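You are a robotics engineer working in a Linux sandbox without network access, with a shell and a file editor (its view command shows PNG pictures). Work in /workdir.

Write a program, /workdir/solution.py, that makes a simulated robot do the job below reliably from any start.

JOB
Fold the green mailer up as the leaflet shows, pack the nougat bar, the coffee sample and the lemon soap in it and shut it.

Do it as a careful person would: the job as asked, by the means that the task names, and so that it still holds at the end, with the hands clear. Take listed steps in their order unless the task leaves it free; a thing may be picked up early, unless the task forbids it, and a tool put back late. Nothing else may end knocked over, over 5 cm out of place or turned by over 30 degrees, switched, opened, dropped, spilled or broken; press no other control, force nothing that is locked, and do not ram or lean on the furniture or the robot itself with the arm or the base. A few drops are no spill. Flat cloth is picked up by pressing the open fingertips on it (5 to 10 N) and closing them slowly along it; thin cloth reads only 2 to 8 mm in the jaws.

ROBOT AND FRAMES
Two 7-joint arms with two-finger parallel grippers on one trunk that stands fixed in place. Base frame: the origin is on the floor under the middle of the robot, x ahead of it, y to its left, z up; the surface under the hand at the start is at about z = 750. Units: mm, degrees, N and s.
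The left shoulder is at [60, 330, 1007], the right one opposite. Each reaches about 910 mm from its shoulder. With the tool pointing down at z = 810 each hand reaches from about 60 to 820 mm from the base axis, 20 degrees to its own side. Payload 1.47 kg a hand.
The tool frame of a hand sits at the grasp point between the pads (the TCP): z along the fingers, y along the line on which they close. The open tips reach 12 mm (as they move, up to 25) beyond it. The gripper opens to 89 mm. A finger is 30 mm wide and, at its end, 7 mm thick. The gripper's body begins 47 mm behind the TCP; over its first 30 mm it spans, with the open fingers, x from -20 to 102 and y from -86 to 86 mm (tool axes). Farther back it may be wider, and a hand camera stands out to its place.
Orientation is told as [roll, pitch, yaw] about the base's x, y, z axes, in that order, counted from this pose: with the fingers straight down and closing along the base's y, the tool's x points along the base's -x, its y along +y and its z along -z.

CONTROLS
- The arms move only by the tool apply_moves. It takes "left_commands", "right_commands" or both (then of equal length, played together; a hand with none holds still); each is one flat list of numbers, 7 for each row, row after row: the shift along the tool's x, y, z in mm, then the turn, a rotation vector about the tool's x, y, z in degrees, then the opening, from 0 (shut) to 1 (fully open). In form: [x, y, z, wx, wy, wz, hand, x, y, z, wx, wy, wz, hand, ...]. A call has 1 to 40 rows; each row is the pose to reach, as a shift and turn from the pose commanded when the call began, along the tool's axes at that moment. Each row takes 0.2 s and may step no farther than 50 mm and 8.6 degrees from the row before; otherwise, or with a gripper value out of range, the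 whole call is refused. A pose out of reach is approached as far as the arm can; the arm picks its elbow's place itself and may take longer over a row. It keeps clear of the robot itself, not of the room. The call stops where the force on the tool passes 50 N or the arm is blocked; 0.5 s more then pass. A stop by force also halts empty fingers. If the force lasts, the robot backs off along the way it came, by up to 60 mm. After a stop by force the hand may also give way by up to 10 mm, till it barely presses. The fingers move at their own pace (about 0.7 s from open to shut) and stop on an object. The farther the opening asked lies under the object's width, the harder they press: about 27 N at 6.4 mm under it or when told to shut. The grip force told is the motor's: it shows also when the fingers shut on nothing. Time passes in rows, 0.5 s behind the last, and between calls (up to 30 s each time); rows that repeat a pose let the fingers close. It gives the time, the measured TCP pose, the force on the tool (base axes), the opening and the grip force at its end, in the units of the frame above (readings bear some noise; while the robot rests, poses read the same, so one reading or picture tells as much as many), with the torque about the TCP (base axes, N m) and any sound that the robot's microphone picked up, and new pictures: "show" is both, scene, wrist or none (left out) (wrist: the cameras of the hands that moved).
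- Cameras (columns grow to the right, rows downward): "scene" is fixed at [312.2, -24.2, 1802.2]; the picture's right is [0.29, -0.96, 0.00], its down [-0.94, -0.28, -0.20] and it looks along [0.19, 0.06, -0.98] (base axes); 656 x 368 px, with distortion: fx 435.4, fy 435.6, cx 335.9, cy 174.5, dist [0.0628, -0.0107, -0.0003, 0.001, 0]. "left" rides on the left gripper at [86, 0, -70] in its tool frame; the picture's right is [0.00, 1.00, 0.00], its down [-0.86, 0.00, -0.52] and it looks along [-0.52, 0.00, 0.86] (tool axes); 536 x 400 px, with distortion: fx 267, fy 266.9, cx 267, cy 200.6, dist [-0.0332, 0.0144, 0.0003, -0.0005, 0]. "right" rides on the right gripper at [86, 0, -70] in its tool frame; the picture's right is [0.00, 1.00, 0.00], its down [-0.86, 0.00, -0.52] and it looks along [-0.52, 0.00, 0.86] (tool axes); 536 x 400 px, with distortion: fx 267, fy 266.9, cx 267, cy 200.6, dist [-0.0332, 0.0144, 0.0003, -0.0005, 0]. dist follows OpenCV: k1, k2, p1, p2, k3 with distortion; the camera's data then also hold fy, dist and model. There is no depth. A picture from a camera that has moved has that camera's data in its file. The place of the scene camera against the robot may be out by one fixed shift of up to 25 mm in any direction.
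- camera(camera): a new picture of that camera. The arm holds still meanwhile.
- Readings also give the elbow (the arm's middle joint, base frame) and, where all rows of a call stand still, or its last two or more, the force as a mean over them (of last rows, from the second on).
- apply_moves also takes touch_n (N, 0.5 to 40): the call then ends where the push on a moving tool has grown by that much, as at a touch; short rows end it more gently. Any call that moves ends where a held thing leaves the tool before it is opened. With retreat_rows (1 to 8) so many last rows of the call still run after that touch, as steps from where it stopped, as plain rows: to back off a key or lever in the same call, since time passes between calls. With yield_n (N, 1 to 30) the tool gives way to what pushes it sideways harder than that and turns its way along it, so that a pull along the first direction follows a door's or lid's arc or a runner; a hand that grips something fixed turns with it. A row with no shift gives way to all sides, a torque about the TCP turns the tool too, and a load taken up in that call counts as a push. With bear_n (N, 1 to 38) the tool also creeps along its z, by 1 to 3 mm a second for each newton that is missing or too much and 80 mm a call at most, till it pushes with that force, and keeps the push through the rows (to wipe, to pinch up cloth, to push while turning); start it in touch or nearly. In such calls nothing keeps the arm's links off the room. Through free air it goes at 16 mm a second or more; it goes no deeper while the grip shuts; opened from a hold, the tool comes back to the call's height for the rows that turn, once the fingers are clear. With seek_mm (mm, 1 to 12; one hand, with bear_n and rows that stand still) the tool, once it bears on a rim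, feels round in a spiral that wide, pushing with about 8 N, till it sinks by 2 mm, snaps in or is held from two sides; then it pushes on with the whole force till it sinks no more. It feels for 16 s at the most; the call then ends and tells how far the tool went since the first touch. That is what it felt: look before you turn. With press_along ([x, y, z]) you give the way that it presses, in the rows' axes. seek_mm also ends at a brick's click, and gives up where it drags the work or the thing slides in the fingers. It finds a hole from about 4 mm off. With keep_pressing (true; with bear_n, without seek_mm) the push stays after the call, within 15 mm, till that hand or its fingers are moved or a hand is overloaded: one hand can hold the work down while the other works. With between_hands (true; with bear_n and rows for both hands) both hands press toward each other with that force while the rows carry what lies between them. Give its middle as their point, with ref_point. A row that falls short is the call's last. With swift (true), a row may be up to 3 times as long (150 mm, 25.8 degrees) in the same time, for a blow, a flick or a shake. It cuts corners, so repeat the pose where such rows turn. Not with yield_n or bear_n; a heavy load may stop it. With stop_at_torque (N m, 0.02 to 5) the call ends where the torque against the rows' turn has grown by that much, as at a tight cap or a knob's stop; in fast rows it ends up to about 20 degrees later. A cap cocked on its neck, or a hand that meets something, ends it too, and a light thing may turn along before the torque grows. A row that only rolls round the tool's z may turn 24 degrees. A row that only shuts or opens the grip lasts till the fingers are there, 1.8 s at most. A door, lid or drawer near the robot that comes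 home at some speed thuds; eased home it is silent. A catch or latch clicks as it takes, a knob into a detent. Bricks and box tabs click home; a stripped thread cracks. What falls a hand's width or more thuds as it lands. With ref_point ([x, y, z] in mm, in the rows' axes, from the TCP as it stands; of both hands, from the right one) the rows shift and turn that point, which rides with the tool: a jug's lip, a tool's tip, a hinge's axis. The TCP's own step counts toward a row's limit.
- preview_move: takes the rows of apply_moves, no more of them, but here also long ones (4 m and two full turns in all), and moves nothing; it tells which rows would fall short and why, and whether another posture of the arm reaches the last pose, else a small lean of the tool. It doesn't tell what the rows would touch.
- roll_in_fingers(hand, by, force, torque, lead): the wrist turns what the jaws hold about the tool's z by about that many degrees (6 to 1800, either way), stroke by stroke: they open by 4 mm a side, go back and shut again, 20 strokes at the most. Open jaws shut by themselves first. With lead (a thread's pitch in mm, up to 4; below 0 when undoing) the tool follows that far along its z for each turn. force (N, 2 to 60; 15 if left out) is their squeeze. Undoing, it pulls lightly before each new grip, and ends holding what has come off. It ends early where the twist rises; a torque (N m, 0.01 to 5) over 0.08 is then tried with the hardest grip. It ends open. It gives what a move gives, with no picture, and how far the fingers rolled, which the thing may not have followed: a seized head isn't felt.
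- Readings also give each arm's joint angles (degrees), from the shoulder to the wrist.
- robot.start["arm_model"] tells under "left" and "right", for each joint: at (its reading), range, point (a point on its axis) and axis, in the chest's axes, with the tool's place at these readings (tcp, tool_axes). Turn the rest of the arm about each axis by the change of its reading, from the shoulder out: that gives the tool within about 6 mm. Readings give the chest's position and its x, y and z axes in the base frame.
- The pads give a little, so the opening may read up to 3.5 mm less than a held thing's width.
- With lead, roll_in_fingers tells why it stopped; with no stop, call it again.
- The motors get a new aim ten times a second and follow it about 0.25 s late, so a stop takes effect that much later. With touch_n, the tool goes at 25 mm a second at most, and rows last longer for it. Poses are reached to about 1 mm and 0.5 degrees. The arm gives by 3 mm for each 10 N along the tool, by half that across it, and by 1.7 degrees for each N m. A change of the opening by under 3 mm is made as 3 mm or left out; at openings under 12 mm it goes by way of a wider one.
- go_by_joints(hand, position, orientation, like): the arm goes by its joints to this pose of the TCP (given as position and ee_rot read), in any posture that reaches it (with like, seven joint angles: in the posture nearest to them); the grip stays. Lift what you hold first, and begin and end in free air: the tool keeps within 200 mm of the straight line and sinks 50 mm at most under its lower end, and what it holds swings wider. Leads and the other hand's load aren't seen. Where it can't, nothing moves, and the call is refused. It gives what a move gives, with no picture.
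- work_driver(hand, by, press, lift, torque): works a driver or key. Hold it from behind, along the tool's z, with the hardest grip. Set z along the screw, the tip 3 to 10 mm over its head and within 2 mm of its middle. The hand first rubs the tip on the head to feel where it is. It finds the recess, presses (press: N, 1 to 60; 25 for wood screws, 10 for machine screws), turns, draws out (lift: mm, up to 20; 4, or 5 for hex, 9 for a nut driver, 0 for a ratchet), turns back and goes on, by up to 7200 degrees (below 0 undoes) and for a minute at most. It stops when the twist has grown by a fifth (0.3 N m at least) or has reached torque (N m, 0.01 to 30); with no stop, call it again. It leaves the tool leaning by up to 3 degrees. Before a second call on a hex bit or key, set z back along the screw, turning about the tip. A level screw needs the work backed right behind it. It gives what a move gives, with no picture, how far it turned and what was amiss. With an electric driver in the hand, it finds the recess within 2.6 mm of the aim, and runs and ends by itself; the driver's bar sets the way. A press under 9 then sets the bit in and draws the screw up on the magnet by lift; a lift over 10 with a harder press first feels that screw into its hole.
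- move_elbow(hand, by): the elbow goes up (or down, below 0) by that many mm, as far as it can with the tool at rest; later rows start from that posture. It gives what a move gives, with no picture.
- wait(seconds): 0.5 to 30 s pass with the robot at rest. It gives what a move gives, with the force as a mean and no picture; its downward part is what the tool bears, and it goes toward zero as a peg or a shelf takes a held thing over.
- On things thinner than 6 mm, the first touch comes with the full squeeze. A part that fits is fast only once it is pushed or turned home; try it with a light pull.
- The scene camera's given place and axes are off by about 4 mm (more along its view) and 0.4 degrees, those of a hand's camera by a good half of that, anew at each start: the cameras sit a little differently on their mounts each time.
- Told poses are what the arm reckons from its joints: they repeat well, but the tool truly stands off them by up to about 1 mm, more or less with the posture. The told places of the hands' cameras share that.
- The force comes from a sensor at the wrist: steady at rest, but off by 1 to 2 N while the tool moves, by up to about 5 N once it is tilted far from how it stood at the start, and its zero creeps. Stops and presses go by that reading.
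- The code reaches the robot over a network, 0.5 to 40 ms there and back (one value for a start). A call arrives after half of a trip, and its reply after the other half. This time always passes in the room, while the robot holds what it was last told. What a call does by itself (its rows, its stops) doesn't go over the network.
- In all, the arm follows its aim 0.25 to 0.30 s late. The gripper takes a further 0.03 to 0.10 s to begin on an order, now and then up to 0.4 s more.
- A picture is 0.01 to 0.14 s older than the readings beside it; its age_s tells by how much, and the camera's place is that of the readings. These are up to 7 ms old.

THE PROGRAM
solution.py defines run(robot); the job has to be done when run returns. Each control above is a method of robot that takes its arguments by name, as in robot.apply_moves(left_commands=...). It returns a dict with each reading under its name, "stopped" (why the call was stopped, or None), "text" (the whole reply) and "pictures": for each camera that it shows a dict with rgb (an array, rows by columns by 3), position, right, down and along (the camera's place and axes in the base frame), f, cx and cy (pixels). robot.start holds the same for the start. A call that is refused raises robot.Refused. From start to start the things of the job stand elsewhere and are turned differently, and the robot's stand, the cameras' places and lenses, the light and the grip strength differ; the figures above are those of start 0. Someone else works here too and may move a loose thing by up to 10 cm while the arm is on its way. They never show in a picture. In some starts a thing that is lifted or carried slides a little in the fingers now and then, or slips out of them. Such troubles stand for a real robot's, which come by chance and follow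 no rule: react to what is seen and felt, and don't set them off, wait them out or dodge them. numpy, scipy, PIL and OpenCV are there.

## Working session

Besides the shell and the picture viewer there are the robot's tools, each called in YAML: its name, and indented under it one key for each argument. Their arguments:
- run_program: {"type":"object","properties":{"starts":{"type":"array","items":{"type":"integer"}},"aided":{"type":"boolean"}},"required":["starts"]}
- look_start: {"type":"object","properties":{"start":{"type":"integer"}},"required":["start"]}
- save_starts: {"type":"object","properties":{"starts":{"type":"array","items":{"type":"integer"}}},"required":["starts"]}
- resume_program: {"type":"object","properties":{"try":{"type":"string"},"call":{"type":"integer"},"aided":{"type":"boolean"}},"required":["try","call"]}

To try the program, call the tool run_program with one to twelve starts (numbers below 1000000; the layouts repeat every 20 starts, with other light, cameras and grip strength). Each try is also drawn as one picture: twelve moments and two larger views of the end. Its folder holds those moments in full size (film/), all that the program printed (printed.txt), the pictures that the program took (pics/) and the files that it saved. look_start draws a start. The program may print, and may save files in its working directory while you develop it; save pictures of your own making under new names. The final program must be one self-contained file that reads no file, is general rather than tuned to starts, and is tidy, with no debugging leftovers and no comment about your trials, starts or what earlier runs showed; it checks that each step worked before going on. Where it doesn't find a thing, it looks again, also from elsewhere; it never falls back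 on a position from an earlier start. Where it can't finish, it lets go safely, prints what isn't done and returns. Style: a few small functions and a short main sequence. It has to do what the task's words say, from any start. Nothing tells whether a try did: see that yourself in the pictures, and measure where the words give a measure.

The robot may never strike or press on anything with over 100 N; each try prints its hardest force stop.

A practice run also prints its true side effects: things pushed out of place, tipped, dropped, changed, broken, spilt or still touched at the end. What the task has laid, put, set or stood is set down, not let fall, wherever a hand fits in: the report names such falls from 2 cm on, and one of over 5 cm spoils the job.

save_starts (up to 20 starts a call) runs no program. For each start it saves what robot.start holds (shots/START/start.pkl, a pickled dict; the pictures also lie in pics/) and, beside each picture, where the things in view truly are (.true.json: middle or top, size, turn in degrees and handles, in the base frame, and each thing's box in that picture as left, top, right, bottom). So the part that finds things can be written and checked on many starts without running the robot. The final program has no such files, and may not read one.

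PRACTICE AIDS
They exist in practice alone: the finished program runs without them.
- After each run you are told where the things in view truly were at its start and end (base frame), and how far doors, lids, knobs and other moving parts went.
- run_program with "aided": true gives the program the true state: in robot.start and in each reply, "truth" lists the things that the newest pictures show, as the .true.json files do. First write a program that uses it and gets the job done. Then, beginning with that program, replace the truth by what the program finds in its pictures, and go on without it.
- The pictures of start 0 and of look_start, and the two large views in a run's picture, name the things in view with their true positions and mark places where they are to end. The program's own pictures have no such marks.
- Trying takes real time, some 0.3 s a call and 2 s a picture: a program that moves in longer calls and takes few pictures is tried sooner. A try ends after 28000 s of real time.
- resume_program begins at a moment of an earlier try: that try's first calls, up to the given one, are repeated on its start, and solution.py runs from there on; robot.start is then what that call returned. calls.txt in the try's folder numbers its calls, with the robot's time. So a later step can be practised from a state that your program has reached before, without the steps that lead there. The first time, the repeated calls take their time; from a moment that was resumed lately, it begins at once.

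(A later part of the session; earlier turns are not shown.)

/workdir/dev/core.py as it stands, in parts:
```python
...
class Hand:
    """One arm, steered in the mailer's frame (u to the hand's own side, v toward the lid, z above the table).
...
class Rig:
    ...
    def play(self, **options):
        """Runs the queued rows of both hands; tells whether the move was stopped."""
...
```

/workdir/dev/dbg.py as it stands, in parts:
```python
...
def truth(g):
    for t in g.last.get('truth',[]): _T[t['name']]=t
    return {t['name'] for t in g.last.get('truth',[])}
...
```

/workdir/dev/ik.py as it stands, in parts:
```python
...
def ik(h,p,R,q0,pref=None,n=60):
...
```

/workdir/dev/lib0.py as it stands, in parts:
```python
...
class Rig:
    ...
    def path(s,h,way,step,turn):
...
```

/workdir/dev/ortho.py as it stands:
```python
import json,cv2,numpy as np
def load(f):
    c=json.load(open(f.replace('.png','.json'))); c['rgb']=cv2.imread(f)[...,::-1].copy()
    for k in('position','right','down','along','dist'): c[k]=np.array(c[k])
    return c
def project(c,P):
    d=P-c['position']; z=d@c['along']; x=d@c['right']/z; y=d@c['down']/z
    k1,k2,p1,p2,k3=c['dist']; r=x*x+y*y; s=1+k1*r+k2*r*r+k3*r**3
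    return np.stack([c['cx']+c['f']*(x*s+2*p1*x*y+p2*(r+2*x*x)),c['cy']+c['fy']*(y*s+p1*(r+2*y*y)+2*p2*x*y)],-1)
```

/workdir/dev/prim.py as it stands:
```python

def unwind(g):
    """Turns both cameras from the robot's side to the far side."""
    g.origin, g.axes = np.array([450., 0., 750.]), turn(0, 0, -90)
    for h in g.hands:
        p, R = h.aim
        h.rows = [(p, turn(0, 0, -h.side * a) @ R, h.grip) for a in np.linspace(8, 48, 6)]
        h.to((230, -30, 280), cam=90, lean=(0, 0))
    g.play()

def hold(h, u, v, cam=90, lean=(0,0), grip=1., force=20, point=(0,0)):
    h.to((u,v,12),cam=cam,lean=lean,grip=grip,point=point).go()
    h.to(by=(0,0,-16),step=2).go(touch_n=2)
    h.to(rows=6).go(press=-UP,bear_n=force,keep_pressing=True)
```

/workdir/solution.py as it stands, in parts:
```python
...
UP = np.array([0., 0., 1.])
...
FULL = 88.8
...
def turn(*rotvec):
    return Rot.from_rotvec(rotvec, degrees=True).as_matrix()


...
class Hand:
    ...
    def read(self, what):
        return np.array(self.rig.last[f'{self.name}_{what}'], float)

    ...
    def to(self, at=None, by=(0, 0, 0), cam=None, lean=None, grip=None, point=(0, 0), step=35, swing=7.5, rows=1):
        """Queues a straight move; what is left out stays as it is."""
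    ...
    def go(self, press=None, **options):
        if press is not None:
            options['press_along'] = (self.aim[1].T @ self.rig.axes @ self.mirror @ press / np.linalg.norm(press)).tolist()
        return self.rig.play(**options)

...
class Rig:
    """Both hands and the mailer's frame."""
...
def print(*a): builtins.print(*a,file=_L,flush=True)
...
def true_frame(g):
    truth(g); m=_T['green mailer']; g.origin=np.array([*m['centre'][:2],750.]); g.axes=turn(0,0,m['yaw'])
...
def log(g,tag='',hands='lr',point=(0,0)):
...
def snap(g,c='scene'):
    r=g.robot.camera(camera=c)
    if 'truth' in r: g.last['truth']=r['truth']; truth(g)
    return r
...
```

resume_program:
  try: "015_start19"
  call: 15
  aided: true

```text
start 19: the program ran to its end; ended at 83 s after 19 calls; force stops 0; side effects: sample box is still touched; sample box back is still touched; picture: runs/016_start19/film.png
truly, at the start (base frame, mm): green mailer middle [435.0, 9.0, 751.0], turned -84.0 degrees; nougat bar middle [524.0, 352.0, 767.0], turned 99.0 degrees; green mailer inside top [439.0, 10.0, 753.0], turned -84.0 degrees; coffee sample middle [514.0, -423.0, 767.0], turned 5.0 degrees; lemon soap middle [499.0, -332.0, 767.0], turned 14.0 degrees; green mailer left outer wall middle [421.0, 131.0, 751.0], turned to -0.0 degrees (shut 90.0, open 0.0); green mailer left back ear middle [508.0, 134.0, 751.0], turned to 0.0 degrees (shut 90.0, open 0.0); green mailer left wall top middle [418.0, 163.0, 751.0], turned to 0.0 degrees (shut 90.0, open 0.0); green mailer left inner wall middle [414.0, 195.0, 751.0], turned to 0.0 degrees (shut 90.0, open 0.0); green mailer back wall middle [522.0, 19.0, 751.0], turned to -0.0 degrees (shut 90.0, open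 0.0); green mailer left front ear middle [336.0, 115.0, 751.0], turned to -0.0 degrees (shut 90.0, open 0.0); green mailer front wall middle [348.0, 0.0, 751.0], turned to 0.0 degrees (shut 90.0, open 0.0); green mailer left lid wing middle [598.0, 131.0, 751.0], turned to 0.0 degrees (shut 90.0, open 0.0); green mailer lid middle [608.0, 28.0, 751.0], turned to -0.0 degrees (shut 90.0, open 0.0); green mailer right inner wall middle [455.0, -176.0, 751.0], turned to 0.0 degrees (shut 90.0, open 0.0); green mailer right outer wall middle [448.0, -112.0, 751.0], turned to -0.0 degrees (shut 90.0, open 0.0)
truly, at the end (base frame, mm): green mailer middle [439.0, 7.0, 751.0], turned -84.0 degrees; nougat bar middle [524.0, 352.0, 767.0], turned 99.0 degrees; green mailer inside top [443.0, 8.0, 753.0], turned -84.0 degrees; coffee sample middle [514.0, -423.0, 767.0], turned 5.0 degrees; lemon soap middle [499.0, -332.0, 767.0], turned 14.0 degrees; green mailer back wall middle [527.0, 17.0, 751.0], turned to 0.0 degrees (shut 90.0, open 0.0); green mailer front wall middle [352.0, -2.0, 753.0], turned to 3.9 degrees (shut 90.0, open 0.0); green mailer lid middle [613.0, 27.0, 752.0], turned to -0.0 degrees (shut 90.0, open 0.0); green mailer right back ear middle [538.0, -98.0, 752.0], turned to 0.1 degrees (shut 90.0, open 0.0); green mailer left back ear middle [513.0, 132.0, 752.0], turned to 0.1 degrees (shut 90.0, open 0.0); green mailer left front ear middle [340.0, 113.0, 753.0], turned to -0.1 degrees (shut 90.0, open 0.0); green mailer right front ear middle [366.0, -118.0, 753.0], turned to -0.1 degrees (shut 90.0, open 0.0); green mailer right outer wall middle [453.0, -114.0, 752.0], turned to 0.7 degrees (shut 90.0, open 0.0); green mailer left outer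 wall middle [426.0, 129.0, 752.0], turned to 0.8 degrees (shut 90.0, open 0.0); green mailer right lid wing middle [625.0, -76.0, 752.0], turned to 0.0 degrees (shut 90.0, open 0.0); green mailer left lid wing middle [603.0, 129.0, 752.0], turned to 0.0 degrees (shut 90.0, open 0.0)
truly, parts that move: green mailer left outer wall turns from 90 (shut) to 0 (open) degrees: -0 at the start, -0 to 1.6 on the way, 0.8 at the end; green mailer left back ear turns from 90 (shut) to 0 (open) degrees: 0 at the start, 0 to 0.1 on the way, 0.1 at the end; green mailer left wall top turns from 90 (shut) to 0 (open) degrees: 0 at the start, -0.1 to 0 on the way, -0.1 at the end; green mailer left inner wall turns from 90 (shut) to 0 (open) degrees: 0 at the start, 0 to 0 on the way, 0 at the end; green mailer back wall turns from 90 (shut) to 0 (open) degrees: -0 at the start, -0 to 10.9 on the way, 0 at the end; green mailer left front ear turns from 90 (shut) to 0 (open) degrees: -0 at the start, -0.1 to -0 on the way, -0.1 at the end; green mailer front wall turns from 90 (shut) to 0 (open) degrees: 0 at the start, -0.1 to 20.8 on the way, 3.9 at the end; green mailer left lid wing turns from 90 (shut) to 0 (open) degrees: 0 at the start, 0 to 0 on the way, 0 at the end
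```

```bash
cd /workdir && dev/L
```

```text
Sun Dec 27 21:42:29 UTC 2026
/workdir/runs/016_start19
start   32s |l -0.9 69.0 1.8 F 3.0 -1.4 19.9 |r 0.1 -113.4 20.2 F 0.4 -5.4 -0.4 | bw=8 fw=3 BOX 1 4 10 y1 t8 
flat    34s |r 0.0 -106.9 19.2 F -1.9 -1.4 2.2 | bw=8 fw=2 BOX 1 4 9 y1 t8 
deep    36s |r 0.1 -93.5 20.7 F -1.0 -6.6 -0.6 | bw=11 fw=6 low=2 BOX 2 5 13 y0 t11 
rock    38s |l -0.8 70.3 5.9 F 6.2 -2.8 28.4 |r 0.7 -91.9 19.6 F -2.3 -2.9 -4.0 | bw=7 fw=19 low=2 BOX 1 4 8 y0 t7 
push30  38s |l -0.5 70.3 5.6 F 4.8 -1.2 25.8 |r 0.3 -91.3 20.8 F 0.3 -3.7 4.3 | bw=6 fw=21 low=2 BOX 1 4 7 y0 t5 
  off   40s |r 0.2 -123.3 22.2 F -0.8 -0.3 -0.2 | fw=5 BOX 1 4 1 y0 t0 
push45  43s |l -0.7 70.1 2.6 F 5.3 -1.5 24.7 |r 0.3 -84.4 28.1 F -1.0 -0.6 -0.2 | fw=4 BOX 1 4 1 y0 t0 
  off   45s |r 0.7 -122.7 22.0 F -1.1 -0.1 -0.1 | fw=4 BOX 1 4 1 y0 t0 
push60  49s |l -0.8 70.0 2.6 F 4.9 -1.2 24.4 |r 0.3 -77.3 34.3 F -0.9 -0.5 -0.3 | fw=4 BOX 1 4 1 y0 t0 
  off   51s |r 0.7 -123.0 21.8 F -1.1 -0.5 0.0 | fw=4 BOX 1 4 1 y0 t0 
push75  56s |l -0.9 70.1 2.6 F 4.9 -1.2 24.5 |r 0.2 -68.5 39.0 F -0.9 -0.3 -0.4 | fw=4 BOX 1 4 1 y0 t0 
  off   58s |r 0.1 -123.1 21.7 F -1.0 -0.3 -0.2 | fw=4 BOX 1 4 1 y0 t0 
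push90  63s |l -1.0 70.1 2.6 F 4.5 -1.1 24.1 |r 0.7 -59.0 40.5 F -0.4 0.0 -0.3 GAP20 | fw=4 BOX 1 4 1 y0 t0 
  off   66s |r -0.3 -122.3 22.1 F -0.7 -0.1 0.0 | fw=4 BOX 1 4 1 y0 t0 
push105 72s |l -1.0 70.3 1.5 F 4.6 2.8 24.4 |r -1.0 -53.0 40.5 F -0.2 -10.1 0.8 GAP1 | fw=4 BOX 2 4 1 y0 t0 
  off   75s |r 0.7 -122.7 22.2 F -1.0 -0.3 0.1 | fw=4 BOX 2 4 1 y0 t0 
push120 82s |l -3.5 74.8 -1.9 F -0.6 10.6 21.9 |r -1.4 -50.8 35.3 F 0.4 -15.9 0.1 GAP1 | fw=4 BOX 2 4 1 y0 t0 right hand out of reach, approached as far as the arm can: row 29 (row 29: the arm would meet the other arm; short by 5.0 mm and 2.0 degrees
  off   83s |r -0.1 -55.8 28.4 F -0.1 -8.5 -5.1 GAP1 | fw=4 BOX 2 4 1 y0 t0 STOP:row 1 (left hand): the arm was blocked (hand on t 
```

```bash
cd /workdir && cat > dev/mock.py <<'EOF'
"""python3 dev/mock.py [start]: dry run of solution.py: hand-hand gap, table and reach warnings"""
import sys,pickle,os,json,glob
sys.path.insert(0,'/workdir/dev')
import numpy as np
from scipy.spatial.transform import Rotation as Rot
import ik
os.chdir('/tmp'); S={}; exec(open('/workdir/solution.py').read(),S)
D=np.diag([-1.,1,-1])
class Mock:
    Refused=Exception
    def __init__(s,n):
        s.start=pickle.load(open(f'/workdir/shots/{n}/start.pkl','rb')); s.r=dict(s.start); s.n=0
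        T={}
        for f in glob.glob(f'/workdir/shots/{n}/pics/*.true.json'):
            t=json.load(open(f))
            for x in (t if isinstance(t,list) else t['things']): T[x['name']]=x
        s.r['truth']=s.start['truth']=list(T.values()); s.r['text']=''; s.r['stopped']=None
        s.P={h:[np.array(s.r[h+'_position']),Rot.from_euler('xyz',s.r[h+'_ee_rot'],degrees=True).as_matrix()@D,1.] for h in('left','right')}
        s.q={h:s.r[h+'_joint angles'] for h in s.P}
    def apply_moves(s,**k):
        C={h:np.reshape(k[h+'_commands'],(-1,7)) for h in s.P if h+'_commands' in k}; P0={h:list(s.P[h]) for h in C}; s.n+=1
        W={'gap':99,'table':99,'reach':0}
        for h in C:
            d=np.diff(np.vstack([np.zeros(7),C[h]]),axis=0); Q=Rot.from_rotvec(np.vstack([np.zeros(3),C[h][:,3:6]]),degrees=True)
            if np.linalg.norm(d[:,:3],axis=1).max()>50 or np.degrees((Q[:-1].inv()*Q[1:]).magnitude()).max()>8.6: print('REFUSED',s.n)
        n=len(C[list(C)[0]])
        for i in range(n):
            for h in C:
                p,R,_=P0[h]; c=C[h][i]; s.P[h]=[p+R@c[:3],R@Rot.from_rotvec(c[3:6],degrees=True).as_matrix(),c[6]]
                if i%2==0 or i==n-1:
                    s.q[h],e,_=ik.ik(h,*s.P[h][:2],s.q[h],n=15); W['reach']=max(W['reach'],e)
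                    c=S['cloud'](*s.P[h]); far=(c-s.P[h][0])@s.P[h][1][:,2]<-15; W['table']=min(W['table'],c[far,2].min()-750)
            if i%2==0 or i==n-1: W['gap']=min(W['gap'],S['gap'](s.P['left'],s.P['right']))
        for h in C:
            s.r[h+'_position']=s.P[h][0].tolist(); s.r[h+'_ee_rot']=Rot.from_matrix(s.P[h][1]@D).as_euler('xyz',degrees=True).tolist(); s.r[h+'_opening']=s.P[h][2]*88.8
        if W['gap']<15 or W['table']<6 or W['reach']>2:
            f=sys._getframe(1)
            while f.f_code.co_name in('play','go'): f=f.f_back
            print(s.n,f.f_code.co_name,open('/workdir/solution.py').read().split('\n')[f.f_lineno-1].strip()[:70],{k:round(v) for k,v in W.items()})
        s.r['stopped']='stopped in row 1: touch' if 'touch_n' in k else None
        return dict(s.r)
    def camera(s,camera): return {'pictures':s.start['pictures']}
    def wait(s,seconds): return dict(s.r)
for n in sys.argv[1:] or [19]:
    m=Mock(n); S['run'](m); print('start',n,'calls',m.n)
EOF
python3 - <<'EOF'
s=open('/workdir/dev/prim.py').read()
s=s.replace("""        p, R = h.aim
        h.rows = [(p, turn(0, 0, -h.side * a) @ R, h.grip) for a in np.linspace(8, 48, 6)]
""","")
open('/workdir/dev/prim.py','w').write(s)
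EOF
cat > dev/e5.py <<'EOF'
def run(robot):
    g=Rig(robot); L,R=g.hands
    op=.5; w=op*FULL/2+3.2; A=(15,w); B=(15,-w); C=(15,0)
    if robot.start['clock']<1:
        unwind(g); true_frame(g); L.to((0,66,2),lean=(0,10),grip=.9,point=C); R.to((-w,-107,17),cam=78,lean=(-14,-25),grip=op,point=B).go()
    g.origin=np.array([439.,8,750]); g.axes=turn(0,0,-84); R.grip=.5; L.grip=.9
    R.to(by=(0,-1,0),point=B).to(cam=90,lean=(0,-40),point=B,swing=3).go(); log(g,'flat','r',C)
    R.to((0,-100,21),point=C,step=3).go(); log(g,'deep','r',C)
    L.to(lean=(0,-4),point=(15,0),swing=2).go(press=-UP,bear_n=30,keep_pressing=True); log(g,'rock','lr',C)
    R.to((0,-76,22),point=C,step=2).go(); log(g,'deep','lr',C)
    R.to((0,-108,21),point=C,step=4).go(); log(g,'off','r',C)
    L.to(by=(0,0,40)).to((70,20,40),cam=0,lean=(28,0),grip=.5).go(); log(g,'free')
    hold(L,70,25,cam=0,lean=(28,0),grip=.5,force=25,point=(15,0)); log(g,'hold')
    R.to((35,-108,21),point=C,grip=.25).go()
    def arc(a): 
        t=np.radians(a); R.to((35,-59-40*np.cos(t)-1.5*np.sin(t),1.5+40*np.sin(t)-1.5*np.cos(t)),lean=(0,np.interp(a,[50,100],[-42,0])),point=C,step=4)
    for a in (60,90,120,140,160,175):
        for k in range(30,a+1,15): arc(k)
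        arc(a); R.go(); log(g,f'push{a}','lr',C)
        for k in range(a-15,29,-15): arc(k)
        R.to((35,-112,21),lean=(0,-42),point=C,step=6).go(); log(g,f'  off','r',C)
    for k in range(30,176,15): arc(k)
    arc(175); R.go(); log(g,'push','r',C); wait(g,30); log(g,'held','r',C)
    for k in range(160,29,-15): arc(k)
    R.go(); log(g,'off','r',C); wait(g,30); log(g,'wait','r',C)
    snap(g,'right')
EOF
dev/B prim e5; python3 dev/mock.py
```

```text
start 19 calls 26
```

resume_program:
  try: "015_start19"
  call: 15
  aided: true

```text
start 19: the program ran to its end; ended at 188 s after 28 calls; force stops 1, the hardest at 50 N; side effects: sample box is still touched; picture: runs/017_start19/film.png
truly, at the start (base frame, mm): green mailer middle [435.0, 9.0, 751.0], turned -84.0 degrees; nougat bar middle [524.0, 352.0, 767.0], turned 99.0 degrees; green mailer inside top [439.0, 10.0, 753.0], turned -84.0 degrees; coffee sample middle [514.0, -423.0, 767.0], turned 5.0 degrees; lemon soap middle [499.0, -332.0, 767.0], turned 14.0 degrees; green mailer left outer wall middle [421.0, 131.0, 751.0], turned to -0.0 degrees (shut 90.0, open 0.0); green mailer left back ear middle [508.0, 134.0, 751.0], turned to 0.0 degrees (shut 90.0, open 0.0); green mailer left wall top middle [418.0, 163.0, 751.0], turned to 0.0 degrees (shut 90.0, open 0.0); green mailer left inner wall middle [414.0, 195.0, 751.0], turned to 0.0 degrees (shut 90.0, open 0.0); green mailer back wall middle [522.0, 19.0, 751.0], turned to -0.0 degrees (shut 90.0, open 0.0); green mailer left front ear middle [336.0, 115.0, 751.0], turned to -0.0 degrees (shut 90.0, open 0.0); green mailer front wall middle [348.0, 0.0, 751.0], turned to 0.0 degrees (shut 90.0,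 open 0.0); green mailer left lid wing middle [598.0, 131.0, 751.0], turned to 0.0 degrees (shut 90.0, open 0.0); green mailer lid middle [608.0, 28.0, 751.0], turned to -0.0 degrees (shut 90.0, open 0.0); green mailer right inner wall middle [455.0, -176.0, 751.0], turned to 0.0 degrees (shut 90.0, open 0.0); green mailer right outer wall middle [448.0, -112.0, 751.0], turned to -0.0 degrees (shut 90.0, open 0.0)
truly, at the end (base frame, mm): green mailer middle [448.0, 7.0, 751.0], turned -80.0 degrees; nougat bar middle [524.0, 352.0, 767.0], turned 99.0 degrees; green mailer inside top [452.0, 8.0, 753.0], turned -80.0 degrees; coffee sample middle [514.0, -423.0, 767.0], turned 5.0 degrees; lemon soap middle [499.0, -332.0, 767.0], turned 14.0 degrees; green mailer left outer wall middle [427.0, 128.0, 752.0], turned to 0.1 degrees (shut 90.0, open 0.0); green mailer front wall middle [393.0, -3.0, 780.0], turned to 95.4 degrees (shut 90.0, open 0.0); green mailer left back ear middle [513.0, 136.0, 752.0], turned to 0.3 degrees (shut 90.0, open 0.0); green mailer back wall middle [535.0, 22.0, 751.0], turned to 0.0 degrees (shut 90.0, open 0.0); green mailer left wall top middle [421.0, 159.0, 752.0], turned to -0.1 degrees (shut 90.0, open 0.0); green mailer right front ear middle [394.0, -114.0, 781.0], turned to -41.5 degrees (shut 90.0, open 0.0); green mailer left front ear middle [357.0, 102.0, 781.0], turned to -41.5 degrees (shut 90.0, open 0.0); green mailer left inner wall middle [416.0, 191.0, 752.0], turned to -0.1 degrees (shut 90.0, open 0.0); green mailer left lid wing middle [603.0, 139.0, 752.0], turned to 0.0 degrees (shut 90.0, open 0.0); green mailer lid middle [620.0, 37.0, 752.0], turned to 0.0 degrees (shut 90.0, open 0.0); green mailer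 right outer wall middle [469.0, -114.0, 752.0], turned to 0.1 degrees (shut 90.0, open 0.0)
truly, parts that move: green mailer left outer wall turns from 90 (shut) to 0 (open) degrees: -0 at the start, -0 to 1.5 on the way, 0.1 at the end; green mailer left back ear turns from 90 (shut) to 0 (open) degrees: 0 at the start, 0 to 0.3 on the way, 0.3 at the end; green mailer left wall top turns from 90 (shut) to 0 (open) degrees: 0 at the start, -0.1 to 0 on the way, -0.1 at the end; green mailer left inner wall turns from 90 (shut) to 0 (open) degrees: 0 at the start, -0.1 to 0 on the way, -0.1 at the end; green mailer back wall turns from 90 (shut) to 0 (open) degrees: -0 at the start, -0 to 10.4 on the way, 0 at the end; green mailer left front ear turns from 90 (shut) to 0 (open) degrees: -0 at the start, -72.9 to -0 on the way, -41.5 at the end; green mailer front wall turns from 90 (shut) to 0 (open) degrees: 0 at the start, 0 to 159.3 on the way, 95.4 at the end; green mailer left lid wing turns from 90 (shut) to 0 (open) degrees: 0 at the start, 0 to 0 on the way, 0 at the end
```

```bash
cd /workdir && dev/L
```

```text
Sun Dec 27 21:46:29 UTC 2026
/workdir/runs/017_start19
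flat    34s |r -1.1 -110.2 19.1 F -0.9 -1.6 2.1 | bw=8 fw=3 BOX 0 0 9 y1 t8 
deep    36s |r 0.2 -100.8 21.1 F -0.8 -5.7 -0.5 | bw=10 fw=5 BOX 0 1 12 y0 t10 
rock    38s |l 0.2 66.1 4.7 F 7.0 -3.5 31.4 |r 0.7 -97.3 20.7 F -0.4 -1.5 -4.6 | bw=4 fw=26 BOX 0 0 5 y1 t4 
deep    41s |l 0.2 66.4 2.9 F 5.1 -1.3 28.2 |r -1.4 -78.5 22.9 F -1.2 -8.7 -1.3 | fw=50 
off     44s |r 0.3 -105.8 21.7 F -0.6 -0.3 -0.8 | fw=29 
free    47s |l 72.5 16.1 19.5 F 0.1 0.0 0.3 |r 0.2 -116.9 11.8 F -0.9 -0.7 -0.5 | fw=27 BOX 0 1 2 y0 t1 
hold    52s |l 56.6 25.9 9.1 F 3.7 -5.6 24.7 |r 0.4 -117.1 11.8 F -0.4 -0.5 -1.1 | fw=28 
push60  56s |l 68.7 27.2 2.0 F 0.7 -4.1 24.6 |r 36.8 -78.7 34.1 F -0.5 -3.8 -3.8 | fw=57 BOX 1 3 1 y1 t0 
  off   58s |r 35.4 -108.9 21.9 F -0.8 -0.1 0.0 | fw=26 BOX 1 4 1 y1 t0 
push90  62s |l 68.4 27.6 2.0 F 0.3 -3.4 24.0 |r 36.0 -59.0 42.1 F -1.5 -3.8 -1.6 | fw=85 BOX 1 4 1 y2 t0 
  off   66s |r 35.4 -109.5 21.9 F -0.9 -0.1 -0.2 | fw=42 BOX 1 4 1 y2 t0 
push120 71s |l 68.3 27.7 2.0 F 0.0 -3.3 23.7 |r 35.0 -38.3 39.1 F -0.5 -3.5 1.5 | fw=114 BOX 2 5 1 y2 t0 
  off   76s |r 35.8 -108.9 21.5 F -1.0 -0.3 0.0 | fw=57 BOX 2 5 1 y2 t0 
push140 82s |l 68.3 27.8 1.9 F 0.4 -3.4 23.7 |r 35.1 -26.4 31.2 F 0.5 -2.4 3.3 | fw=134 BOX 2 5 1 y2 t0 
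  off   88s |r 35.5 -109.3 21.8 F -0.9 0.1 -0.1 | fw=68 BOX 2 5 1 y2 t0 
push160 94s |l 68.4 28.2 1.9 F 1.5 -2.9 25.4 |r 34.2 -21.1 25.7 F 3.0 -12.2 19.3 | fw=144 lfe=-19 rfe=-19 BOX 2 5 1 y2 t0 
  off   96s |r 35.2 -26.5 31.8 F -0.7 -1.1 1.6 | fw=133 lfe=-6 rfe=-6 BOX 2 5 1 y2 t0 STOP:row 5 (right hand): the held thing left the tool; 
push175 107s |l 69.7 30.2 2.7 F 1.8 -0.6 4.5 |r 32.8 -20.5 24.9 F 1.4 -2.1 6.8 | fw=142 lfe=-19 rfe=-19 BOX 2 8 1 y2 t0 STOP:row 7 (right hand): the force on the tool passed  
  off   114s |r 34.2 -112.8 20.0 F -1.1 0.8 2.8 | fw=82 lfe=-7 rfe=-7 BOX 2 9 1 y2 t0 
push    121s |r 32.4 -21.2 18.8 F 5.0 -16.5 34.9 | fw=148 lfe=-28 rfe=-28 BOX 1 10 1 y2 t0 
held    151s |r 32.7 -17.9 13.5 F 1.3 -4.6 19.1 | fw=159 lfe=-73 rfe=-73 BOX 1 10 1 y3 t0 
off     158s |r 34.6 -91.3 24.1 F -1.4 -0.3 -0.4 | fw=95 lfe=-42 rfe=-42 BOX 2 9 1 y4 t0 
wait    188s |r 34.8 -91.0 24.2 F -1.1 -0.1 -0.4 | fw=95 lfe=-42 rfe=-42 BOX 2 9 1 y4 t0 
```

```bash
cd /workdir
cat > /tmp/lay.py <<'EOF'
import sys; sys.path.insert(0,'/workdir/dev')
from ortho import *
import glob
tiles=[]
for n in range(20):
    T={}
    for f in glob.glob(f'/workdir/shots/{n}/pics/*.true.json'):
        t=json.load(open(f))
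        for x in (t if isinstance(t,list) else t['things']): T[x['name']]=x
    c=load(f'/workdir/shots/{n}/pics/000_scene.png')
    s=4.0; X,Y=np.meshgrid(np.arange(1000,100,-s),np.arange(650,-600,-s),indexing='ij')
    uv=project(c,np.stack([X,Y,0*X+750],-1)).astype(np.float32)
    im=cv2.remap(c['rgb'],uv[...,0],uv[...,1],cv2.INTER_LINEAR)[...,::-1].copy()
    m=T.get('green mailer')
    px=lambda p:(int((650-p[1])/s),int((1000-p[0])/s))
    if m:
        a=np.radians(m['yaw']); U=np.array([np.cos(a),np.sin(a)]); V=np.array([-U[1],U[0]])
        O=[(0,-116),(142,-116),(142,-60),(214,-55),(214,55),(142,60),(142,115),(90,117),(129,168),(129,206),(75,232),(75,282)]
        O=O+[(-u,v) for u,v in O[::-1]]
        cv2.polylines(im,[np.array([px(np.array(m['centre'][:2])+u*U+v*V) for u,v in O])],True,(0,255,255),1)
    cv2.line(im,px((200,0)),px((100,0)),(0,0,255),2)
    cv2.putText(im,str(n),(5,20),0,.7,(255,255,255),2); tiles.append(im)
    print(n,m and (m['centre'][:2],m['yaw']),[(k[:6],T[k]['centre'][:2],T[k]['yaw']) for k in T if 'board' in k])
cv2.imwrite('/workdir/v/a.png',np.vstack([np.hstack(tiles[i:i+5]) for i in range(0,20,5)]))
EOF
python3 /tmp/lay.py
```

```text
0 ([433.0, 37.0], -125.0) []
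1 ([401.0, 0.0], -90.0) [('left s', [548.0, 311.0], -45.0)]
2 ([397.0, 13.0], -89.0) [('right ', [483.0, -276.0], -39.0)]
3 ([473.0, 60.0], -96.0) [('right ', [585.0, -267.0], -124.0)]
4 ([495.0, 72.0], -56.0) [('right ', [569.0, -277.0], -34.0)]
5 ([374.0, -45.0], -73.0) [('right ', [413.0, -363.0], -177.0)]
6 ([421.0, 24.0], -83.0) []
7 ([430.0, -49.0], -91.0) [('right ', [454.0, -425.0], -98.0)]
8 ([415.0, 31.0], -76.0) []
9 ([445.0, 29.0], -70.0) [('right ', [507.0, -325.0], 42.0)]
10 ([368.0, -86.0], -95.0) [('right ', [454.0, -383.0], -60.0)]
11 ([530.0, 62.0], -101.0) [('right ', [602.0, -205.0], 159.0)]
12 ([519.0, 157.0], -70.0) []
13 ([397.0, 216.0], -66.0) [('left s', [567.0, 599.0], 159.0)]
14 ([477.0, 40.0], -70.0) [('right ', [641.0, -327.0], -60.0)]
15 ([402.0, -50.0], 20.0) [('left s', [509.0, 295.0], -111.0), ('right ', [462.0, -347.0], -151.0)]
16 ([387.0, 22.0], -85.0) []
17 ([427.0, 79.0], -109.0) []
18 ([385.0, 72.0], -83.0) []
19 ([435.0, 9.0], -84.0) []
```

View /workdir/v/a.png

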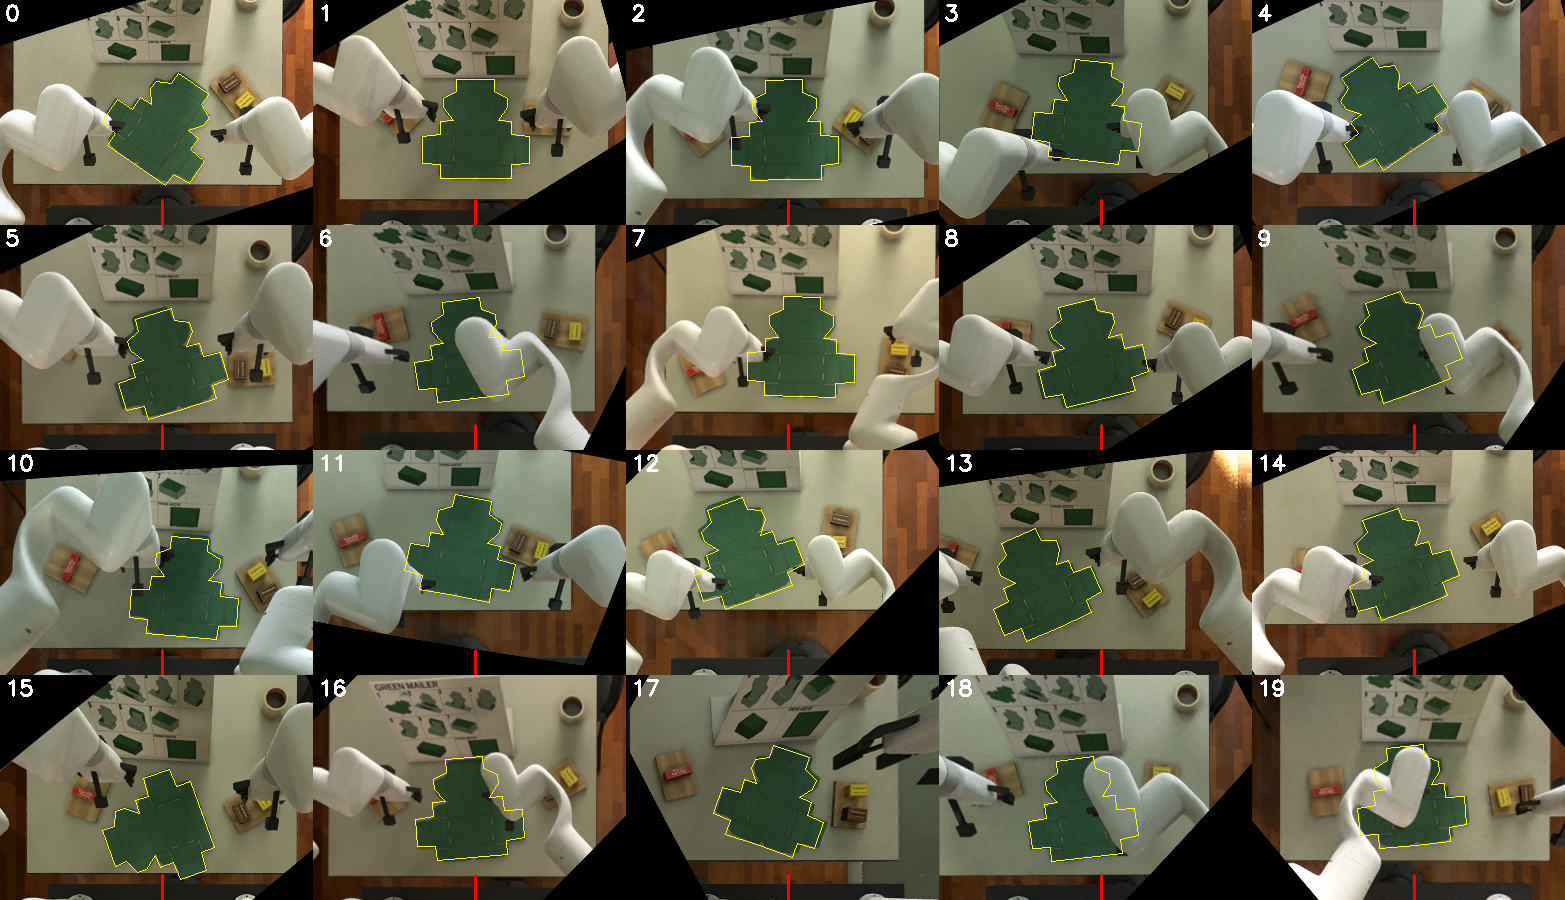

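```bash
cd /workdir
cat > dev/prim.py <<'EOF'

NOSE = (15, 0)      # the edge of the fingertips on the camera's side
HEEL = (-15, 0)


def unwind(g):
    """Turns both cameras from the robot's side to the far side."""
    for h in g.hands:
        h.to((230, -30, 280), cam=90, lean=(0, 0))
    g.play()


def hold(h, u, v, cam, lean=(0, 0), grip=1., force=25, point=(0, 0), z=3):
    """Comes down from above and keeps the card pressed on the table."""
    h.to((u, v, 90), cam=cam, lean=lean, grip=grip, point=point).to((u, v, z + 6), point=point).go()
    h.to(by=(0, 0, -12), step=2).go(touch_n=2)
    h.to(rows=6).go(press=-UP, bear_n=force, keep_pressing=True)


def let_go(h, z=90):
    h.to(by=(0, 0, 8), step=4).to((None, None, z)).go()


def scoop(h, edge, cam, grip):
    """Gets the fingers under a flat edge: one lifts it by friction, the other then dips below it."""
    g = h.rig
    d = np.array([np.cos(np.radians(cam)), np.sin(np.radians(cam)), 0])
    e = np.cross(d, UP)
    w = grip * FULL / 2 + 3.2
    first, second = (15, w), (15, -w)
    start = np.r_[edge, 0] + w * e - 8 * d
    roll = np.degrees(np.arcsin(6.5 / w))
    h.to([*start[:2], 90], cam=cam + 6, lean=(0, 0), grip=grip, point=first).to([*start[:2], 6], point=first).go()
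    h.to(by=(0, 0, -11), step=2).go(touch_n=2)
    h.to(by=16 * d, step=1).go(touch_n=2); log(g,'touch',h.name[0],first)
    h.to(rows=3).go(press=d, bear_n=4)
    h.to(by=27 * UP, step=2).go(press=d, bear_n=4); log(g,'lift',h.name[0],first)
    h.to(lean=list(-roll * e[:2]), point=first, swing=2).go(press=d, bear_n=4); log(g,'roll',h.name[0],first)
    h.to(lean=list(-roll * e[:2] - 25 * d[:2]), point=first, swing=2).go(press=d, bear_n=3); log(g,'lean',h.name[0],first)
    h.to(cam=cam - 6, point=first, swing=2).go(press=d, bear_n=3); log(g,'yaw',h.name[0],second)
    h.to(cam=cam - 12, point=second, swing=2).go(press=d, bear_n=3); log(g,'yaw',h.name[0],second)
    h.to(by=-d, point=second).to(by=5 * UP, cam=cam, lean=list(-45 * d[:2]), point=second, swing=3).go(); log(g,'flat',h.name[0],NOSE)


def around(v0, sense, radius, angle, off=1.5):
    """(v, z) of a point on the outer face of a wall that rises from the crease at v0."""
    c, s = np.cos(np.radians(angle)), np.sin(np.radians(angle))
    return v0 + sense * (radius * c + off * s), 1.5 + radius * s - off * c


def raise_front(a, b):
    g = a.rig
    b.to((0, 66, 200), cam=90).go()
    hold(b, 0, 66, 90, lean=(0, 10), grip=.9, force=20, point=NOSE); log(g,'hold')
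    scoop(a, (0, -116), 90, .5)
    a.to((0, -102, 23), point=NOSE, step=3).go(); log(g,'deep','lr',NOSE)
    b.to(lean=(0, -4), point=NOSE, swing=2).go(press=-UP, bear_n=30, keep_pressing=True); log(g,'rock','lr',NOSE)
    a.to((0, -82, 25), point=NOSE, step=3).to((0, *around(-59, -1, 40, 90)), lean=(0, -15), point=NOSE, step=4).go(); log(g,'up','lr',NOSE)
    a.to((0, -112, 42), point=NOSE, step=8).to((0, -112, 150), point=NOSE).go()
    let_go(b, 150); log(g,'free')


def raise_back(a, b):
    g = a.rig
    a.to((170, 0, 200), cam=180, lean=(0, 0)).go()
    b.to((0, 0, 150), cam=0, lean=(0, 0)).go()
    hold(b, 0, 0, 0, force=30); log(g,'hold')
    a.to((150, 187, 150)).go()
    scoop(a, (129, 187), 180, .3)
    a.to((None, None, 30), lean=(55, 0), grip=0, point=NOSE, step=3, swing=3).go(); log(g,'lean','lr',NOSE)
    a.to((105, 184, 36), point=NOSE, step=3).go(); log(g,'deep','lr',NOSE)
    for t in (30, 45, 60, 75):
        a.to((105, *around(59, 1, 128, t, 6)), point=NOSE, step=6).go(); log(g,f'up{t}','lr',NOSE)
    for t in (60, 45, 25):
        a.to((105, *around(59, 1, 128, t, 6)), point=NOSE, step=12)
    a.go(); log(g,'down','lr',NOSE)
    let_go(b, 150); log(g,'free')
EOF
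cat > dev/e6.py <<'EOF'
def run(robot):
    g=Rig(robot); L,R=g.hands
    truth(g); unwind(g); true_frame(g)
    raise_front(R,L); true_frame(g)
    raise_back(R,L); true_frame(g)
    L.to((178,0,150),lean=(15,0)).go()
    hold(L,178,0,0,lean=(15,0),force=30,point=NOSE); log(g,'hold')
    for t in (45,60,75,90,105,120,135):
        R.to((105,*around(59,1,128,t,6)),point=NOSE,step=6).go(); log(g,f'up{t}','lr',NOSE)
    for t in (120,105,90,75,55):
        R.to((105,*around(59,1,128,t,6)),point=NOSE,step=12)
    R.to(by=(70,0,0)).go(); log(g,'off')
EOF
dev/B prim e6; python3 dev/mock.py 19
```

```text
18 raise_front a.to((0, -82, 25), point=NOSE, step=3).to((0, *around(-59, -1, 40, 90) {'gap': 3, 'table': 34, 'reach': 0}
19 raise_front a.to((0, -112, 42), point=NOSE, step=8).to((0, -112, 150), point=NOSE) {'gap': 5, 'table': 77, 'reach': 0}
21 raise_back a.to((170, 0, 200), cam=180, lean=(0, 0)).go() {'gap': 0, 'table': 99, 'reach': 0}
22 raise_back b.to((0, 0, 150), cam=0, lean=(0, 0)).go() {'gap': 4, 'table': 99, 'reach': 0}
23 hold h.to((u, v, 90), cam=cam, lean=lean, grip=grip, point=point).to((u, v, {'gap': 15, 'table': 36, 'reach': 0}
24 hold h.to(by=(0, 0, -12), step=2).go(touch_n=2) {'gap': 15, 'table': 24, 'reach': 0}
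25 hold h.to(rows=6).go(press=-UP, bear_n=force, keep_pressing=True) {'gap': 15, 'table': 24, 'reach': 0}
26 raise_back a.to((150, 187, 150)).go() {'gap': 14, 'table': 99, 'reach': 0}
start 19 calls 56
```

```bash
cd /workdir && python3 - <<'EOF'
s=open('dev/prim.py').read()
s=s.replace("lean=(0, -15), point=NOSE, step=4","lean=(0, -35), point=NOSE, step=4")
s=s.replace("""    a.to((170, 0, 200), cam=180, lean=(0, 0)).go()
    b.to((0, 0, 150), cam=0, lean=(0, 0)).go()
""","""    a.to((210, -60, 170)).to((210, 100, 170), cam=180, lean=(0, 0))
    b.to((0, 66, 150), rows=5).to((0, 0, 150), cam=0, lean=(0, 0)).go()
""")
open('dev/prim.py','w').write(s)
EOF
dev/B prim e6; python3 dev/mock.py 19
```

```text
start 19 calls 55
```

run_program:
  starts: [19]
  aided: true

```text
start 19: the program ran to its end; ended at 122 s after 55 calls; force stops 0; side effects: sample box left inner is still touched; picture: runs/018_start19/film.png
truly, at the start (base frame, mm): green mailer middle [435.0, 9.0, 751.0], turned -84.0 degrees; nougat bar middle [524.0, 352.0, 767.0], turned 99.0 degrees; green mailer inside top [439.0, 10.0, 753.0], turned -84.0 degrees; coffee sample middle [514.0, -423.0, 767.0], turned 5.0 degrees; lemon soap middle [499.0, -332.0, 767.0], turned 14.0 degrees; green mailer left outer wall middle [421.0, 131.0, 751.0], turned to -0.0 degrees (shut 90.0, open 0.0); green mailer left back ear middle [508.0, 134.0, 751.0], turned to 0.0 degrees (shut 90.0, open 0.0); green mailer left wall top middle [418.0, 163.0, 751.0], turned to 0.0 degrees (shut 90.0, open 0.0); green mailer left inner wall middle [414.0, 195.0, 751.0], turned to 0.0 degrees (shut 90.0, open 0.0); green mailer back wall middle [522.0, 19.0, 751.0], turned to -0.0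 degrees (shut 90.0, open 0.0); green mailer left front ear middle [336.0, 115.0, 751.0], turned to -0.0 degrees (shut 90.0, open 0.0); green mailer front wall middle [348.0, 0.0, 751.0], turned to 0.0 degrees (shut 90.0, open 0.0); green mailer left lid wing middle [598.0, 131.0, 751.0], turned to 0.0 degrees (shut 90.0, open 0.0); green mailer lid middle [608.0, 28.0, 751.0], turned to -0.0 degrees (shut 90.0, open 0.0); green mailer right inner wall middle [455.0, -176.0, 751.0], turned to 0.0 degrees (shut 90.0, open 0.0); green mailer right outer wall middle [448.0, -112.0, 751.0], turned to -0.0 degrees (shut 90.0, open 0.0)
truly, at the end (base frame, mm): green mailer middle [441.0, 6.0, 752.0], turned -84.0 degrees; nougat bar middle [524.0, 352.0, 767.0], turned 99.0 degrees; green mailer inside top [445.0, 6.0, 753.0], turned -84.0 degrees; coffee sample middle [514.0, -423.0, 767.0], turned 5.0 degrees; lemon soap middle [499.0, -332.0, 767.0], turned 14.0 degrees; green mailer left wall top middle [424.0, 160.0, 751.0], turned to -0.7 degrees (shut 90.0, open 0.0); green mailer left inner wall middle [421.0, 191.0, 751.0], turned to 0.8 degrees (shut 90.0, open 0.0); green mailer left outer wall middle [428.0, 127.0, 751.0], turned to -0.0 degrees (shut 90.0, open 0.0); green mailer left front ear middle [348.0, 112.0, 768.0], turned to -0.0 degrees (shut 90.0, open 0.0); green mailer left back ear middle [514.0, 131.0, 752.0], turned to 0.1 degrees (shut 90.0, open 0.0); green mailer right back ear middle [540.0, -100.0, 752.0], turned to 0.2 degrees (shut 90.0, open 0.0); green mailer right lid wing middle [627.0, -78.0, 752.0], turned to -0.4 degrees (shut 90.0, open 0.0); green mailer right inner wall middle [461.0, -180.0, 752.0], turned to -0.0 degrees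 (shut 90.0, open 0.0); green mailer right wall top middle [458.0, -148.0, 752.0], turned to -0.0 degrees (shut 90.0, open 0.0); green mailer left lid wing middle [604.0, 128.0, 752.0], turned to 0.0 degrees (shut 90.0, open 0.0); green mailer right outer wall middle [454.0, -116.0, 752.0], turned to 0.5 degrees (shut 90.0, open 0.0)
truly, parts that move: green mailer left outer wall turns from 90 (shut) to 0 (open) degrees: -0 at the start, -0 to 1.3 on the way, -0 at the end; green mailer left back ear turns from 90 (shut) to 0 (open) degrees: 0 at the start, 0 to 0.1 on the way, 0.1 at the end; green mailer left wall top turns from 90 (shut) to 0 (open) degrees: 0 at the start, -0.7 to 0 on the way, -0.7 at the end; green mailer left inner wall turns from 90 (shut) to 0 (open) degrees: 0 at the start, -0.1 to 0.8 on the way, 0.8 at the end; green mailer back wall turns from 90 (shut) to 0 (open) degrees: -0 at the start, -0 to 9 on the way, 0.2 at the end; green mailer left front ear turns from 90 (shut) to 0 (open) degrees: -0 at the start, -0 to -0 on the way, -0 at the end; green mailer front wall turns from 90 (shut) to 0 (open) degrees: 0 at the start, 0 to 78.5 on the way, 37.1 at the end; green mailer left lid wing turns from 90 (shut) to 0 (open) degrees: 0 at the start, 0 to 0 on the way, 0 at the end
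```

```bash
cd /workdir && dev/L
```

```text
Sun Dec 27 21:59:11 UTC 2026
/workdir/runs/018_start19
hold    13s |l -2.1 52.2 4.3 F 3.4 -6.6 20.1 |r 236.3 -40.4 280.3 F 0.0 0.2 -0.1 |  
touch   20s |r 25.6 -115.0 0.0 F -0.1 -0.1 0.1 |  BOX 1 3 2 y0 t0 STOP:row 12 (right hand): the force on the tool change 
lift    25s |r 26.2 -111.3 25.6 F -0.5 -2.7 -0.7 | bw=8 fw=2 BOX 1 4 9 y0 t8 
roll    27s |r 26.7 -111.3 25.8 F 0.6 -3.6 -0.6 | bw=8 fw=2 BOX 1 4 9 y0 t8 
lean    30s |r 26.1 -110.6 27.0 F 1.6 -6.4 2.6 | bw=8 fw=3 BOX 1 4 9 y0 t8 
yaw     32s |r -23.7 -105.8 15.9 F -0.1 -5.7 -0.5 | bw=8 fw=3 BOX 2 5 10 y0 t8 
yaw     33s |r -23.6 -106.1 16.7 F -0.1 -4.1 -0.5 | bw=8 fw=3 BOX 2 5 10 y0 t8 
flat    36s |r 2.1 -105.4 21.1 F -1.1 -1.2 -1.0 | bw=8 fw=2 BOX 2 5 10 y0 t8 
deep    37s |l -2.3 70.0 1.9 F 2.7 -1.5 19.3 |r 0.3 -103.4 23.1 F -0.3 -3.9 -0.8 | bw=9 fw=3 BOX 2 5 11 y0 t9 
rock    39s |l -1.7 70.2 4.7 F 7.0 -4.0 31.3 |r 0.4 -102.2 22.3 F 0.0 -1.6 -4.8 | bw=4 fw=18 BOX 1 4 6 y0 t4 
up      42s |l -1.9 70.9 3.4 F 6.3 -2.2 29.7 |r -1.4 -62.5 40.7 F -1.7 -4.4 -4.0 | fw=78 BOX 2 5 3 y0 t1 
free    46s |l -0.1 51.8 45.8 F -0.1 -0.0 0.4 |r 0.0 -124.4 141.1 F -0.7 -0.4 -0.3 | fw=37 BOX 1 4 2 y0 t0 STOP:row 5 (left hand): the held thing left the tool;  
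hold    56s |l -1.8 2.1 2.3 F 7.9 -6.7 30.4 |r 209.6 99.8 171.2 F -0.1 0.3 -0.4 | fw=37 BOX 2 1 1 y0 t0 
touch   63s |r 132.1 203.3 0.9 F 0.5 0.5 -0.2 | fw=37 BOX 2 1 1 y0 t0 STOP:row 6 (right hand): the force on the tool changed 
lift    68s |r 119.0 203.7 27.4 F -0.2 0.4 -0.4 | fw=37 BOX 2 1 1 y0 t0 
roll    71s |r 94.4 204.9 28.1 F -0.4 0.2 -0.2 | fw=37 BOX 2 1 1 y0 t0 
lean    74s |r 72.5 202.6 32.3 F -0.6 -0.2 -0.1 | fw=37 BOX 2 2 1 y0 t0 
yaw     76s |r 56.3 173.8 20.9 F -0.8 0.1 -0.4 | fw=37 BOX 2 2 1 y0 t0 
yaw     77s |r 50.0 173.6 22.2 F -0.4 -0.2 0.0 | fw=37 BOX 2 2 1 y0 t0 
flat    80s |r 51.3 190.1 27.5 F -0.4 -0.4 0.2 | fw=37 BOX 2 2 1 y0 t0 
lean    82s |l 12.4 2.9 2.2 F 5.8 -4.9 28.7 |r 52.2 190.3 30.1 F -0.5 -0.3 0.2 | fw=37 BOX 2 2 1 y0 t0 
deep    86s |l 12.3 3.0 2.1 F 5.8 -4.8 28.8 |r 105.2 184.1 35.0 F -0.5 -0.3 0.2 | fw=37 BOX 2 2 1 y0 t0 
up30    88s |l 12.3 3.1 2.1 F 5.6 -4.5 28.6 |r 104.2 172.5 59.7 F -0.5 -0.1 0.1 | fw=37 BOX 2 2 1 y0 t0 
up45    89s |l 12.2 3.0 2.1 F 5.8 -4.5 28.5 |r 105.1 153.7 87.1 F -0.5 -0.2 0.1 | fw=37 BOX 2 2 1 y0 t0 
up60    91s |l 12.2 3.0 2.1 F 5.5 -4.4 28.5 |r 104.8 128.0 108.7 F -0.4 -0.5 0.2 | fw=37 BOX 2 2 1 y0 t0 
up75    93s |l 12.2 3.0 2.1 F 5.5 -4.3 28.4 |r 105.1 97.6 123.2 F -0.5 -0.2 0.1 | fw=37 BOX 2 2 1 y0 t0 
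down    95s |l 12.1 3.0 2.1 F 5.1 -4.4 28.2 |r 105.0 177.2 49.8 F -0.7 -0.5 0.0 | fw=37 BOX 3 2 1 y0 t0 
free    97s |l -0.6 -1.6 134.0 F 0.4 -0.1 -0.1 |r 113.9 177.2 36.4 F -0.5 -0.7 0.2 | fw=37 BOX 2 1 1 y0 t0 
hold    104s |l 163.8 2.2 5.9 F 4.6 -8.5 28.9 |r 111.7 175.9 36.8 F -0.4 -0.3 0.2 | fw=37? 
up45    106s |l 178.3 2.3 2.1 F 4.3 -8.1 28.8 |r 105.6 153.5 86.7 F -0.4 -0.3 0.1 | fw=37? 
up60    108s |l 178.2 2.4 2.1 F 4.2 -7.9 28.8 |r 105.2 127.5 109.1 F -0.5 -0.4 0.3 | fw=37? 
up75    110s |l 178.1 2.5 2.1 F 4.2 -7.7 28.6 |r 104.5 98.0 122.7 F -0.5 -0.2 0.3 | fw=37? 
up90    112s |l 178.1 2.5 2.1 F 4.1 -7.6 28.6 |r 104.0 64.3 128.7 F -0.3 -0.3 -0.1 | fw=37? 
up105   114s |l 178.1 2.6 2.1 F 4.2 -7.4 28.5 |r 104.0 31.1 125.3 F -0.3 -0.3 0.2 | fw=37? 
up120   116s |l 178.1 2.6 2.1 F 2.9 -8.0 30.4 |r 103.8 -0.2 114.9 F -0.4 -0.3 0.0 | fw=37 
up135   118s |l 178.1 2.7 2.0 F 3.1 -7.9 30.6 |r 104.4 -28.2 95.3 F -0.4 -0.1 0.0 | fw=37 
off     122s |l 163.7 2.8 5.8 F 3.5 -7.9 30.8 |r 182.6 135.7 90.6 F -0.8 -0.2 0.1 | fw=37? 
```

```bash
cd /workdir && cat > /tmp/o.py <<'EOF'
import sys; sys.path.insert(0,'/workdir/dev')
from ortho import *
out=[]
for f,(v0,v1) in (('005_left',(50,290)),('003_left',(-125,115))):
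    c=load(f'/workdir/runs/003_start1/pics/{f}.png'); s=.35
    Vv,Uu=np.meshgrid(np.arange(v1,v0,-s),np.arange(-10,225,s),indexing='ij')
    uv=project(c,np.stack([401+Vv,-Uu,0*Uu+753],-1)).astype(np.float32)
    im=cv2.remap(c['rgb'],uv[...,0],uv[...,1],cv2.INTER_CUBIC)[...,::-1].copy(); im=cv2.convertScaleAbs(im,alpha=1.6)
    for u in range(0,225,20): cv2.line(im,(int((u+10)/s),0),(int((u+10)/s),999),(255,255,0),1) if u%20==0 and 0 else None; cv2.putText(im,str(u),(int((u+10)/s)-8,12),0,.4,(0,255,255))
    for v in range(v0//20*20+20,v1,20):
        cv2.putText(im,str(v),(0,int((v1-v)/s)+4),0,.4,(0,255,255))
        for u in range(0,225,20): cv2.circle(im,(int((u+10)/s),int((v1-v)/s)),1,(0,255,255),-1)
    out.append(im)
cv2.imwrite('/workdir/v/a.png',np.hstack(out))
EOF
python3 /tmp/o.py
```

```text
(no output)
```

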